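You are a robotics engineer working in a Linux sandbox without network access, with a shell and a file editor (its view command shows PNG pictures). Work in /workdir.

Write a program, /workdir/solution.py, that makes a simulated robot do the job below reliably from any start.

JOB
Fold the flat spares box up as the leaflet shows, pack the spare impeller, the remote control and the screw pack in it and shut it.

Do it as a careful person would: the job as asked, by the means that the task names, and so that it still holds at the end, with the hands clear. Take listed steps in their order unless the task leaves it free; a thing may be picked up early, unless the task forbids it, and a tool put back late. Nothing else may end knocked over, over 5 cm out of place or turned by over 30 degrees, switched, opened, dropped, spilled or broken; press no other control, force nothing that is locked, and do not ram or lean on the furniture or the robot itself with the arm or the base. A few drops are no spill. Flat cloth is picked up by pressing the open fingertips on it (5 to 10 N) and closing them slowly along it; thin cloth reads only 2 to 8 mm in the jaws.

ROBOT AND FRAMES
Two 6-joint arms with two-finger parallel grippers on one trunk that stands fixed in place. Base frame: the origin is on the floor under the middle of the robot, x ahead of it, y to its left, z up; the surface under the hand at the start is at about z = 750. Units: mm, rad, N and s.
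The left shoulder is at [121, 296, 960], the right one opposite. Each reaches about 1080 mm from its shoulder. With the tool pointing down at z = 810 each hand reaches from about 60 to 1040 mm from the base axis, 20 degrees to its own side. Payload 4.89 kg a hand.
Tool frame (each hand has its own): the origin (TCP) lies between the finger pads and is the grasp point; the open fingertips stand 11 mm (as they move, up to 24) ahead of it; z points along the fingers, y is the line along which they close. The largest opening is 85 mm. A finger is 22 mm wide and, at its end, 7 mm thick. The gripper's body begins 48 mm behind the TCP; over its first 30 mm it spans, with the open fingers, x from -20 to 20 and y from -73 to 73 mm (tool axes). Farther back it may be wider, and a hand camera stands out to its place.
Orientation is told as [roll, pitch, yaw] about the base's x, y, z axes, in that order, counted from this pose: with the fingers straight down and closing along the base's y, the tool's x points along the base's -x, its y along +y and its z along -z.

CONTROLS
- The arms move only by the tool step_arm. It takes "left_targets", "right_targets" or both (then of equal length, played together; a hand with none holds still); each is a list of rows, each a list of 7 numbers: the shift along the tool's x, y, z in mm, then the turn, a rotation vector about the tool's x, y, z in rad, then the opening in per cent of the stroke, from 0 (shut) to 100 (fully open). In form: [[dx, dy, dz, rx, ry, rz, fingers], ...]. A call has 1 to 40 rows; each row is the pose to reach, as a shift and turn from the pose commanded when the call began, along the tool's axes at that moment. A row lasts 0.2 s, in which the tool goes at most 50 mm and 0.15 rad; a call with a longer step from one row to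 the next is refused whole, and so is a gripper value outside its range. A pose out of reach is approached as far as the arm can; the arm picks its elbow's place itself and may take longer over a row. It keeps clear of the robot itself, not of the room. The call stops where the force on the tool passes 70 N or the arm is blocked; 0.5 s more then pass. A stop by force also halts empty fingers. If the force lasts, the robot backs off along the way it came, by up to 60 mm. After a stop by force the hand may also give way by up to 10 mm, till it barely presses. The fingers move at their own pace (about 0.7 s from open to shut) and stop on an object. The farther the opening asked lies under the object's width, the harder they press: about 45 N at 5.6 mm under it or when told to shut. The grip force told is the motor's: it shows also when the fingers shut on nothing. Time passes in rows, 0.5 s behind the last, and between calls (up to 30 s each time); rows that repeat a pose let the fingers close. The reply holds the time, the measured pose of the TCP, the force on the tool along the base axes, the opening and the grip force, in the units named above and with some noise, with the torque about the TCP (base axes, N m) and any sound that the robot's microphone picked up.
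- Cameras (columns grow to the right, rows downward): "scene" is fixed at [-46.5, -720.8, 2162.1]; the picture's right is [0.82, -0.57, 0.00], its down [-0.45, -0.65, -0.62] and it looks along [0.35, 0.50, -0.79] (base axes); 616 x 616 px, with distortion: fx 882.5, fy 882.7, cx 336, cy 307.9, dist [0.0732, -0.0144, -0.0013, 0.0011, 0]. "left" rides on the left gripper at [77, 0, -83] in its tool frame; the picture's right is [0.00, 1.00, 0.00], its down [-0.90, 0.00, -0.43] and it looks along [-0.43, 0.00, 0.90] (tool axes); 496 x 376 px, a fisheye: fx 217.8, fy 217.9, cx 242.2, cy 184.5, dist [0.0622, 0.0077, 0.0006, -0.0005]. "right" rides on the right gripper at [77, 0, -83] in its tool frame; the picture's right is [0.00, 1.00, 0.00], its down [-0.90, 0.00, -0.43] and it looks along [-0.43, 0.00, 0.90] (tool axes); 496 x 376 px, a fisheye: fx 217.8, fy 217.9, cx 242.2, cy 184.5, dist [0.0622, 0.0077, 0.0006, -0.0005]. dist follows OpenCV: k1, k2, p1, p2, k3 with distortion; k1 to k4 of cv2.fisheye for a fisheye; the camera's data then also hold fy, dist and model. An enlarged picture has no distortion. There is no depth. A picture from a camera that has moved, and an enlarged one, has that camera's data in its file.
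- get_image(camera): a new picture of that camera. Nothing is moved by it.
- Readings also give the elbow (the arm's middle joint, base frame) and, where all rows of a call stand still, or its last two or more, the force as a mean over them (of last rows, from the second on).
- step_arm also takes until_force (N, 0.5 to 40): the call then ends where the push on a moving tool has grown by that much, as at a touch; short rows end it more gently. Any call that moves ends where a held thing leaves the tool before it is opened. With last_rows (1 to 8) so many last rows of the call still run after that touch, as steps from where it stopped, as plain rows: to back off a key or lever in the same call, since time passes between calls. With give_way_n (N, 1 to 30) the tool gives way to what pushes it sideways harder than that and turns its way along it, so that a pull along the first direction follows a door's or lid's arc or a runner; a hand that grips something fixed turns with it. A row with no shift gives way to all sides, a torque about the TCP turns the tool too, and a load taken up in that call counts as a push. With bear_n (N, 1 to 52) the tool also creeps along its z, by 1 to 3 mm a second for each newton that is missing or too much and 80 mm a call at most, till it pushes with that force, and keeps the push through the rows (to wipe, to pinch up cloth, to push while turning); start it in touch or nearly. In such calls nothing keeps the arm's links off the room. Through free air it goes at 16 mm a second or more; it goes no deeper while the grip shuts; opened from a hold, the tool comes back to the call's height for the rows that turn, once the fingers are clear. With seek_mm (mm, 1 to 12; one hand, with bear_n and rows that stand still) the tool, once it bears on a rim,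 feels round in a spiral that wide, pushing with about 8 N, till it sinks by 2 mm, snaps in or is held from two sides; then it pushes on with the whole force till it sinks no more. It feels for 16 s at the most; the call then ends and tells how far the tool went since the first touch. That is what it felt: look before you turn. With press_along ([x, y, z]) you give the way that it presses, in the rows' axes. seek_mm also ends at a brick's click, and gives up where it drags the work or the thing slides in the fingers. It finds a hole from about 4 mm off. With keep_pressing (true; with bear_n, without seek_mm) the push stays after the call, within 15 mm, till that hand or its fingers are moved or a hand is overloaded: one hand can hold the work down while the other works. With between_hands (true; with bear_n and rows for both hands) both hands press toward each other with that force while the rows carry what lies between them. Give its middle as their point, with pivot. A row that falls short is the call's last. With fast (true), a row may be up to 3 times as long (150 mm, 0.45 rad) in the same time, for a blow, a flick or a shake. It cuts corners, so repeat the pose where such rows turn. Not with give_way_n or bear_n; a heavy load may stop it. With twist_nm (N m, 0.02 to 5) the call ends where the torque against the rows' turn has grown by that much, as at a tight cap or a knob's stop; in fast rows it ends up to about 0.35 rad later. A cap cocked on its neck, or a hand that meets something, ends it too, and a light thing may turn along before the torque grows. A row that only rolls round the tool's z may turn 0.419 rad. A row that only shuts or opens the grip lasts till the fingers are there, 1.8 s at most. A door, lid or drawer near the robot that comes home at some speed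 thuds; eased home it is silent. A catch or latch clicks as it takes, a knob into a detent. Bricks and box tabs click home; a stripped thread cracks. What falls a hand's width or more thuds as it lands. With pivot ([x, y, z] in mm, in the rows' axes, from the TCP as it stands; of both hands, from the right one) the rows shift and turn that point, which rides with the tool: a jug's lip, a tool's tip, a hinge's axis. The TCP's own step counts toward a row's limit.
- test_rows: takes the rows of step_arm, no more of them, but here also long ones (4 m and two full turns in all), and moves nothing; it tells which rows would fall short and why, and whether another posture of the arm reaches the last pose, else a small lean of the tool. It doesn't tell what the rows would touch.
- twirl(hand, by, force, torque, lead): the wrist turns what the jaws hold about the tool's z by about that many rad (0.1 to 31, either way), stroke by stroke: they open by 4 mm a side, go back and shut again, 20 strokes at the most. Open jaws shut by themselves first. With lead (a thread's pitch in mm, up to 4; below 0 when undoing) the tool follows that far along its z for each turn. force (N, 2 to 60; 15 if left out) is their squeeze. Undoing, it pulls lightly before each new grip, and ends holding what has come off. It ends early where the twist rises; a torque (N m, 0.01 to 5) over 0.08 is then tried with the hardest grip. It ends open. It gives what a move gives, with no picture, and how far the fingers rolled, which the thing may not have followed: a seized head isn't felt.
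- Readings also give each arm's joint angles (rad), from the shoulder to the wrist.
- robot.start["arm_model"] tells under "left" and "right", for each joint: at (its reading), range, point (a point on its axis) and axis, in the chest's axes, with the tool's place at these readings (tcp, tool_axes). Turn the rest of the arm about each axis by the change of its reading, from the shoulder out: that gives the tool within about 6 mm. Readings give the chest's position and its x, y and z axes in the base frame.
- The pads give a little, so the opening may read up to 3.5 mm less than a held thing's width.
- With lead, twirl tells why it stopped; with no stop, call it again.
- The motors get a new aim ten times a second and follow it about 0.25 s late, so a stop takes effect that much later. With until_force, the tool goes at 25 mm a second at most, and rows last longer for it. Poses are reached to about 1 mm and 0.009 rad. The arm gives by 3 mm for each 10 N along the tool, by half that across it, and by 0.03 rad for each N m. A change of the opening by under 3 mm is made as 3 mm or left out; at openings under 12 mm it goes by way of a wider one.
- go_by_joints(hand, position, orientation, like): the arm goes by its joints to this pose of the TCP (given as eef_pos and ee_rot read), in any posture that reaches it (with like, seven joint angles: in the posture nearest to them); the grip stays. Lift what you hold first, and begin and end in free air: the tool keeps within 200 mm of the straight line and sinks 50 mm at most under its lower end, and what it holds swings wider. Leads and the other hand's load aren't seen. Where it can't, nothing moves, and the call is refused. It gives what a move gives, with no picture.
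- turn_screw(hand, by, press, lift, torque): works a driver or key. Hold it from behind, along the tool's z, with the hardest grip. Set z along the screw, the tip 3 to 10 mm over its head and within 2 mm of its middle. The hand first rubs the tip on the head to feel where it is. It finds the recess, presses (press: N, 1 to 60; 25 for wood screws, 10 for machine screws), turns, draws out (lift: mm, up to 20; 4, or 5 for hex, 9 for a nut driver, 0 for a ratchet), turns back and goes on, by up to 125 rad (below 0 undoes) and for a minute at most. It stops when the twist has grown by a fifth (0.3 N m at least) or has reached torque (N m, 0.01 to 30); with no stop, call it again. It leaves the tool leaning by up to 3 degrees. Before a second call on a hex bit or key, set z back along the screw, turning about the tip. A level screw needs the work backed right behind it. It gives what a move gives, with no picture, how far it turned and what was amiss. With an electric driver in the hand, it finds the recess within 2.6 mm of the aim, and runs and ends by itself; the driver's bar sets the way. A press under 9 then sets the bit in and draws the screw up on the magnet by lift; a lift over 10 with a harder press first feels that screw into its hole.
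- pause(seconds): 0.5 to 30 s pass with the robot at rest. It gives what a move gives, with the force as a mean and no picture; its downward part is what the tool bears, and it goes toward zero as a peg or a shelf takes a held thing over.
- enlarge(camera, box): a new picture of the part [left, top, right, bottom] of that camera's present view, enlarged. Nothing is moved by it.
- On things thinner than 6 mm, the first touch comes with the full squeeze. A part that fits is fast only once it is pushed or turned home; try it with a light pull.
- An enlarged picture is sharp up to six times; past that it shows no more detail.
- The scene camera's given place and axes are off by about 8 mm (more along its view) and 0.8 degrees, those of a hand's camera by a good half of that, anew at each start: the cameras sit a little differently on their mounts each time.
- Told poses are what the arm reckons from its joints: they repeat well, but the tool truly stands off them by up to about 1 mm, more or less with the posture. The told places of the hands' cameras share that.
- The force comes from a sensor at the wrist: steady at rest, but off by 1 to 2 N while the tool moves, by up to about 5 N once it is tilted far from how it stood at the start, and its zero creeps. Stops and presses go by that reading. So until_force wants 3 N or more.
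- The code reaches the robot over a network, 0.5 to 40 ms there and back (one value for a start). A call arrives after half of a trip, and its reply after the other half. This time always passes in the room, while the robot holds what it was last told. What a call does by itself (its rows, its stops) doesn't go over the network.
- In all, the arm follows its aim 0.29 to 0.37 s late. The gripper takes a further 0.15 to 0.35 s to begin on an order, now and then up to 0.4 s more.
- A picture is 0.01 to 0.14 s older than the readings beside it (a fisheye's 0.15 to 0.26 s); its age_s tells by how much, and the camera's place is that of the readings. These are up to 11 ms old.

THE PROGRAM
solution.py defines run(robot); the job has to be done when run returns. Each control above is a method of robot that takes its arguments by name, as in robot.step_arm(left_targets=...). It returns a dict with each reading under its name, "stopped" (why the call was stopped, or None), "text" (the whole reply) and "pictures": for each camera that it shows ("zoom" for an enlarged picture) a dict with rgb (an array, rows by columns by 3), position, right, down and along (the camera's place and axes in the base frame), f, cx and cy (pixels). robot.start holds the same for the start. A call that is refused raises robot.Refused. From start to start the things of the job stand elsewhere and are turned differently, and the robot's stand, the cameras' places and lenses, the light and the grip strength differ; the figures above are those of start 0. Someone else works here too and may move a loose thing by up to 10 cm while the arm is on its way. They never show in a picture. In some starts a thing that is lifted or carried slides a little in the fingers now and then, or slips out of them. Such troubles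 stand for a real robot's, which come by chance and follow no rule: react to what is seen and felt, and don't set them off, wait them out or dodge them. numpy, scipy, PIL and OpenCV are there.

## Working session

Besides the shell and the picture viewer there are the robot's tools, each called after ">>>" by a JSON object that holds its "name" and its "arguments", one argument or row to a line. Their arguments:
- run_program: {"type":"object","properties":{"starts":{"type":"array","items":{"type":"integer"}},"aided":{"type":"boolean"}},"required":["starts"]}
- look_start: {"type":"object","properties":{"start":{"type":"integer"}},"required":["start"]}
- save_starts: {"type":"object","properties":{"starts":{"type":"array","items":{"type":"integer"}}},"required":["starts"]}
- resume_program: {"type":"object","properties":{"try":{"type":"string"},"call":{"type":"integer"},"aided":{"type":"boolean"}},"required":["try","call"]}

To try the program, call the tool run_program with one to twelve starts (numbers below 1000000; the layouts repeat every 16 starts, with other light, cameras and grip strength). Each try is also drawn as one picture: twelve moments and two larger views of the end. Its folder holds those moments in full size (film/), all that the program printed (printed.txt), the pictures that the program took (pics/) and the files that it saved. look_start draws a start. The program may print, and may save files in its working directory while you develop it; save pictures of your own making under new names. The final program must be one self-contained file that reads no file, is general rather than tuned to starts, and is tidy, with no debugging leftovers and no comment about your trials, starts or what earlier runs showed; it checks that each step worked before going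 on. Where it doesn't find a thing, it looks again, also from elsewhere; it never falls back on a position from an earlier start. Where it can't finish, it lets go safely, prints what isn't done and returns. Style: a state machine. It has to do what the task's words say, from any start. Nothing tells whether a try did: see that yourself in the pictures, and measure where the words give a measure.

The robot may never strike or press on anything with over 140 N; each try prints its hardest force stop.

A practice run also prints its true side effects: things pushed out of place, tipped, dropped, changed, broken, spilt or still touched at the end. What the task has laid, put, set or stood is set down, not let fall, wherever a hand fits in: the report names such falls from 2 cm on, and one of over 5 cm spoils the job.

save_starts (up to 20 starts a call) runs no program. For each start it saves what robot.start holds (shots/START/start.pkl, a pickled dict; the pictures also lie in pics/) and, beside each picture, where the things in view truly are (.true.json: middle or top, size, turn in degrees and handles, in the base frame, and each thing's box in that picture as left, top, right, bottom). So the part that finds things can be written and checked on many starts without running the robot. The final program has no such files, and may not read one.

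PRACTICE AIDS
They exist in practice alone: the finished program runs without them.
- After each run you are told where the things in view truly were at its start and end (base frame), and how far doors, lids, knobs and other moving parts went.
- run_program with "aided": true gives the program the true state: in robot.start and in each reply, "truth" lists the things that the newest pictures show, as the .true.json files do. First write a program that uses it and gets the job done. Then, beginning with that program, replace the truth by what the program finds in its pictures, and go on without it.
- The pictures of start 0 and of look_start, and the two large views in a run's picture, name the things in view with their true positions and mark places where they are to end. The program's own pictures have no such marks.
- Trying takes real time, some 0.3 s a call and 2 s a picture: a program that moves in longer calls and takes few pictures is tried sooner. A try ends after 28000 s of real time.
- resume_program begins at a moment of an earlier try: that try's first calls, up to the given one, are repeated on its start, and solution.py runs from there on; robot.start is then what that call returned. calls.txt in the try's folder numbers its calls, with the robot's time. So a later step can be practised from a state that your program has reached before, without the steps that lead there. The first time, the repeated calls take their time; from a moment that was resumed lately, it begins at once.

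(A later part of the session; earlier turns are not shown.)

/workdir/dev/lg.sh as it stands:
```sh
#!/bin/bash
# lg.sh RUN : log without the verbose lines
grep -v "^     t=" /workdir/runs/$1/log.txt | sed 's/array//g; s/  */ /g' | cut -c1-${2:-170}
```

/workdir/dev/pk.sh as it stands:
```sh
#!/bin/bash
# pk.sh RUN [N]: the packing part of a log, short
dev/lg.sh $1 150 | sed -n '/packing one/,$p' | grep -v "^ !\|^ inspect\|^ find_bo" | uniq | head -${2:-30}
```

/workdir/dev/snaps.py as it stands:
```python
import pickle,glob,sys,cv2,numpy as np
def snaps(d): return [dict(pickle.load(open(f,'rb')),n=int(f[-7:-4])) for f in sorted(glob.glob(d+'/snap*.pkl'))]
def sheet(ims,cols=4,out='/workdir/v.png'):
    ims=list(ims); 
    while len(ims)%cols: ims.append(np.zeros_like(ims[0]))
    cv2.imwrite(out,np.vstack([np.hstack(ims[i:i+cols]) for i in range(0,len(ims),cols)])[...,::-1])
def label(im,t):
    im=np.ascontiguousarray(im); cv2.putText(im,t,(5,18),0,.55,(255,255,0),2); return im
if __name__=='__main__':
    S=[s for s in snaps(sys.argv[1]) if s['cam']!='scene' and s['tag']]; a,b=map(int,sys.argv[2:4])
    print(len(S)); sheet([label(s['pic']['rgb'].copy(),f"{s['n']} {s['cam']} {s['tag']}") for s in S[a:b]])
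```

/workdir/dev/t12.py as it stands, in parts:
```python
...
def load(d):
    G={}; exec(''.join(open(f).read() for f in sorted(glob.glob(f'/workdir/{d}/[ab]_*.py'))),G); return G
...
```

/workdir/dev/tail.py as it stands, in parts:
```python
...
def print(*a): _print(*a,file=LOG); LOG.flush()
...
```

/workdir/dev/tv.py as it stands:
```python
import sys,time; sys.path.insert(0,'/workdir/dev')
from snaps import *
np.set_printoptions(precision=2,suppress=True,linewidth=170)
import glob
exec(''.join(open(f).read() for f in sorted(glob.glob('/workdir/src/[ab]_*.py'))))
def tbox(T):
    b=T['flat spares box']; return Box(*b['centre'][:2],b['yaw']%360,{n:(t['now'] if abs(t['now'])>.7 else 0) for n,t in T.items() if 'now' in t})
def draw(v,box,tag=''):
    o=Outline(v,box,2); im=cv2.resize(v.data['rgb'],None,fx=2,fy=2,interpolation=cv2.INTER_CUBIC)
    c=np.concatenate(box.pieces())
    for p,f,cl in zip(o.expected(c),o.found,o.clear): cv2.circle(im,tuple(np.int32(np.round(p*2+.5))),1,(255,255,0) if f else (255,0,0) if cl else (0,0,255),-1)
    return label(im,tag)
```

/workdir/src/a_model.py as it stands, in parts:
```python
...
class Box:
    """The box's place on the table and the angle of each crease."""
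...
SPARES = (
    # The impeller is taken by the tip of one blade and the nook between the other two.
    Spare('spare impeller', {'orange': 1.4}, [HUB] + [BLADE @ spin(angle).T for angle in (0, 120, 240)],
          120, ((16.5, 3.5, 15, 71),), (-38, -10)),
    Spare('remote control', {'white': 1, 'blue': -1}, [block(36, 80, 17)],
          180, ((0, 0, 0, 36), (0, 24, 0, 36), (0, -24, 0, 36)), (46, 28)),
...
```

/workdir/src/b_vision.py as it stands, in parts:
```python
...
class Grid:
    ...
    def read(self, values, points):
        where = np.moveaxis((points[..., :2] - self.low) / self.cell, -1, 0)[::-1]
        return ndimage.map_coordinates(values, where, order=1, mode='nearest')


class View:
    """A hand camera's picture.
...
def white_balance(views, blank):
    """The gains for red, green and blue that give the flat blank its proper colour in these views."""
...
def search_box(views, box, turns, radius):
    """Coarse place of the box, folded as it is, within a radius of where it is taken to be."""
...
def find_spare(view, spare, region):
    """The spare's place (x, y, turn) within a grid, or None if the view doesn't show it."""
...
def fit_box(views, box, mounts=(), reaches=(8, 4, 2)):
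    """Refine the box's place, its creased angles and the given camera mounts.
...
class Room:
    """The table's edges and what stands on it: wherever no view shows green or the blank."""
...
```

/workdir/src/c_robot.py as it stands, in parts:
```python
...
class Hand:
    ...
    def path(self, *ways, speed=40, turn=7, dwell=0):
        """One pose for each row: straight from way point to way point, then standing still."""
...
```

```bash
cd /workdir && cat > dev/t13.py <<'E'
exec(open('/workdir/dev/tv.py').read())
import json,os
from multiprocessing import Pool
_bm=best_match; SC=[]
def best_match(*a):
    r=_bm(*a); SC.append(r[1]); return r
def one(s):
    d=pickle.load(open(f'shots/{s}/start.pkl','rb')); T={}
    for c in ('scene','left','right'):
        for t in json.load(open(f'shots/{s}/pics/000_{c}.true.json'))['things']: T[t['name']]=t
    M={'left':np.zeros(6),'right':np.zeros(6)}
    V=[View(d['pictures'][c],M[c]) for c in M]
    b=search_box(V,Box(650,50,0),range(0,360,4),300)
    try: V=[View(v.data,v.mount,white_balance([v],b)) for v in V]
    except Trouble: print(s,'no card in one')
    b,ag=fit_box(V,b,list(M.values()),(12,8,4,2,2))
    r=Room(V,b); out=[s,ag]
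    for sp,off in zip(SPARES,(0,0,90)):
        p=find_spare(V[0],sp,r.top); t=T[sp.name]
        out+=[SC[-1],np.nan if p is None else np.linalg.norm(p[:2]-t['centre'][:2])]
    return out
if __name__=='__main__':
    R=np.array(Pool(2).map(one,sorted(int(x) for x in os.listdir('shots'))))
    for q in (0,5,50,95,100): print(q,np.nanpercentile(R[:,1:],q,axis=0))
    print(R[np.isnan(R).any(1)|(R[:,1]<.9)])
E
time OMP_NUM_THREADS=1 python3 dev/t13.py
```

```text
0 [0.98 1.03 1.12 1.01 0.5  0.94 0.  ]
5 [0.98 1.31 2.41 1.38 1.12 1.34 1.08]
50 [0.99 1.6  6.26 1.66 3.18 1.57 3.61]
95 [ 1.    1.81 11.31  1.74  6.14  1.72  6.7 ]
100 [ 1.    1.98 14.12  1.79  7.43  1.74  9.01]
[[  7.     1.     1.03    nan   1.71   2.5    1.52   1.58]
 [ 14.     0.99   1.74   3.04   1.64   3.64   0.94    nan]
 [113.     0.99   1.68  11.54   1.11    nan   1.7    4.03]
 [120.     1.     1.96   6.     1.01    nan   1.57   3.81]
 [131.     0.99   1.11    nan   1.66   5.41   1.74   5.41]]
real	0m26.281s
user	0m48.623s
sys	0m1.382s
```

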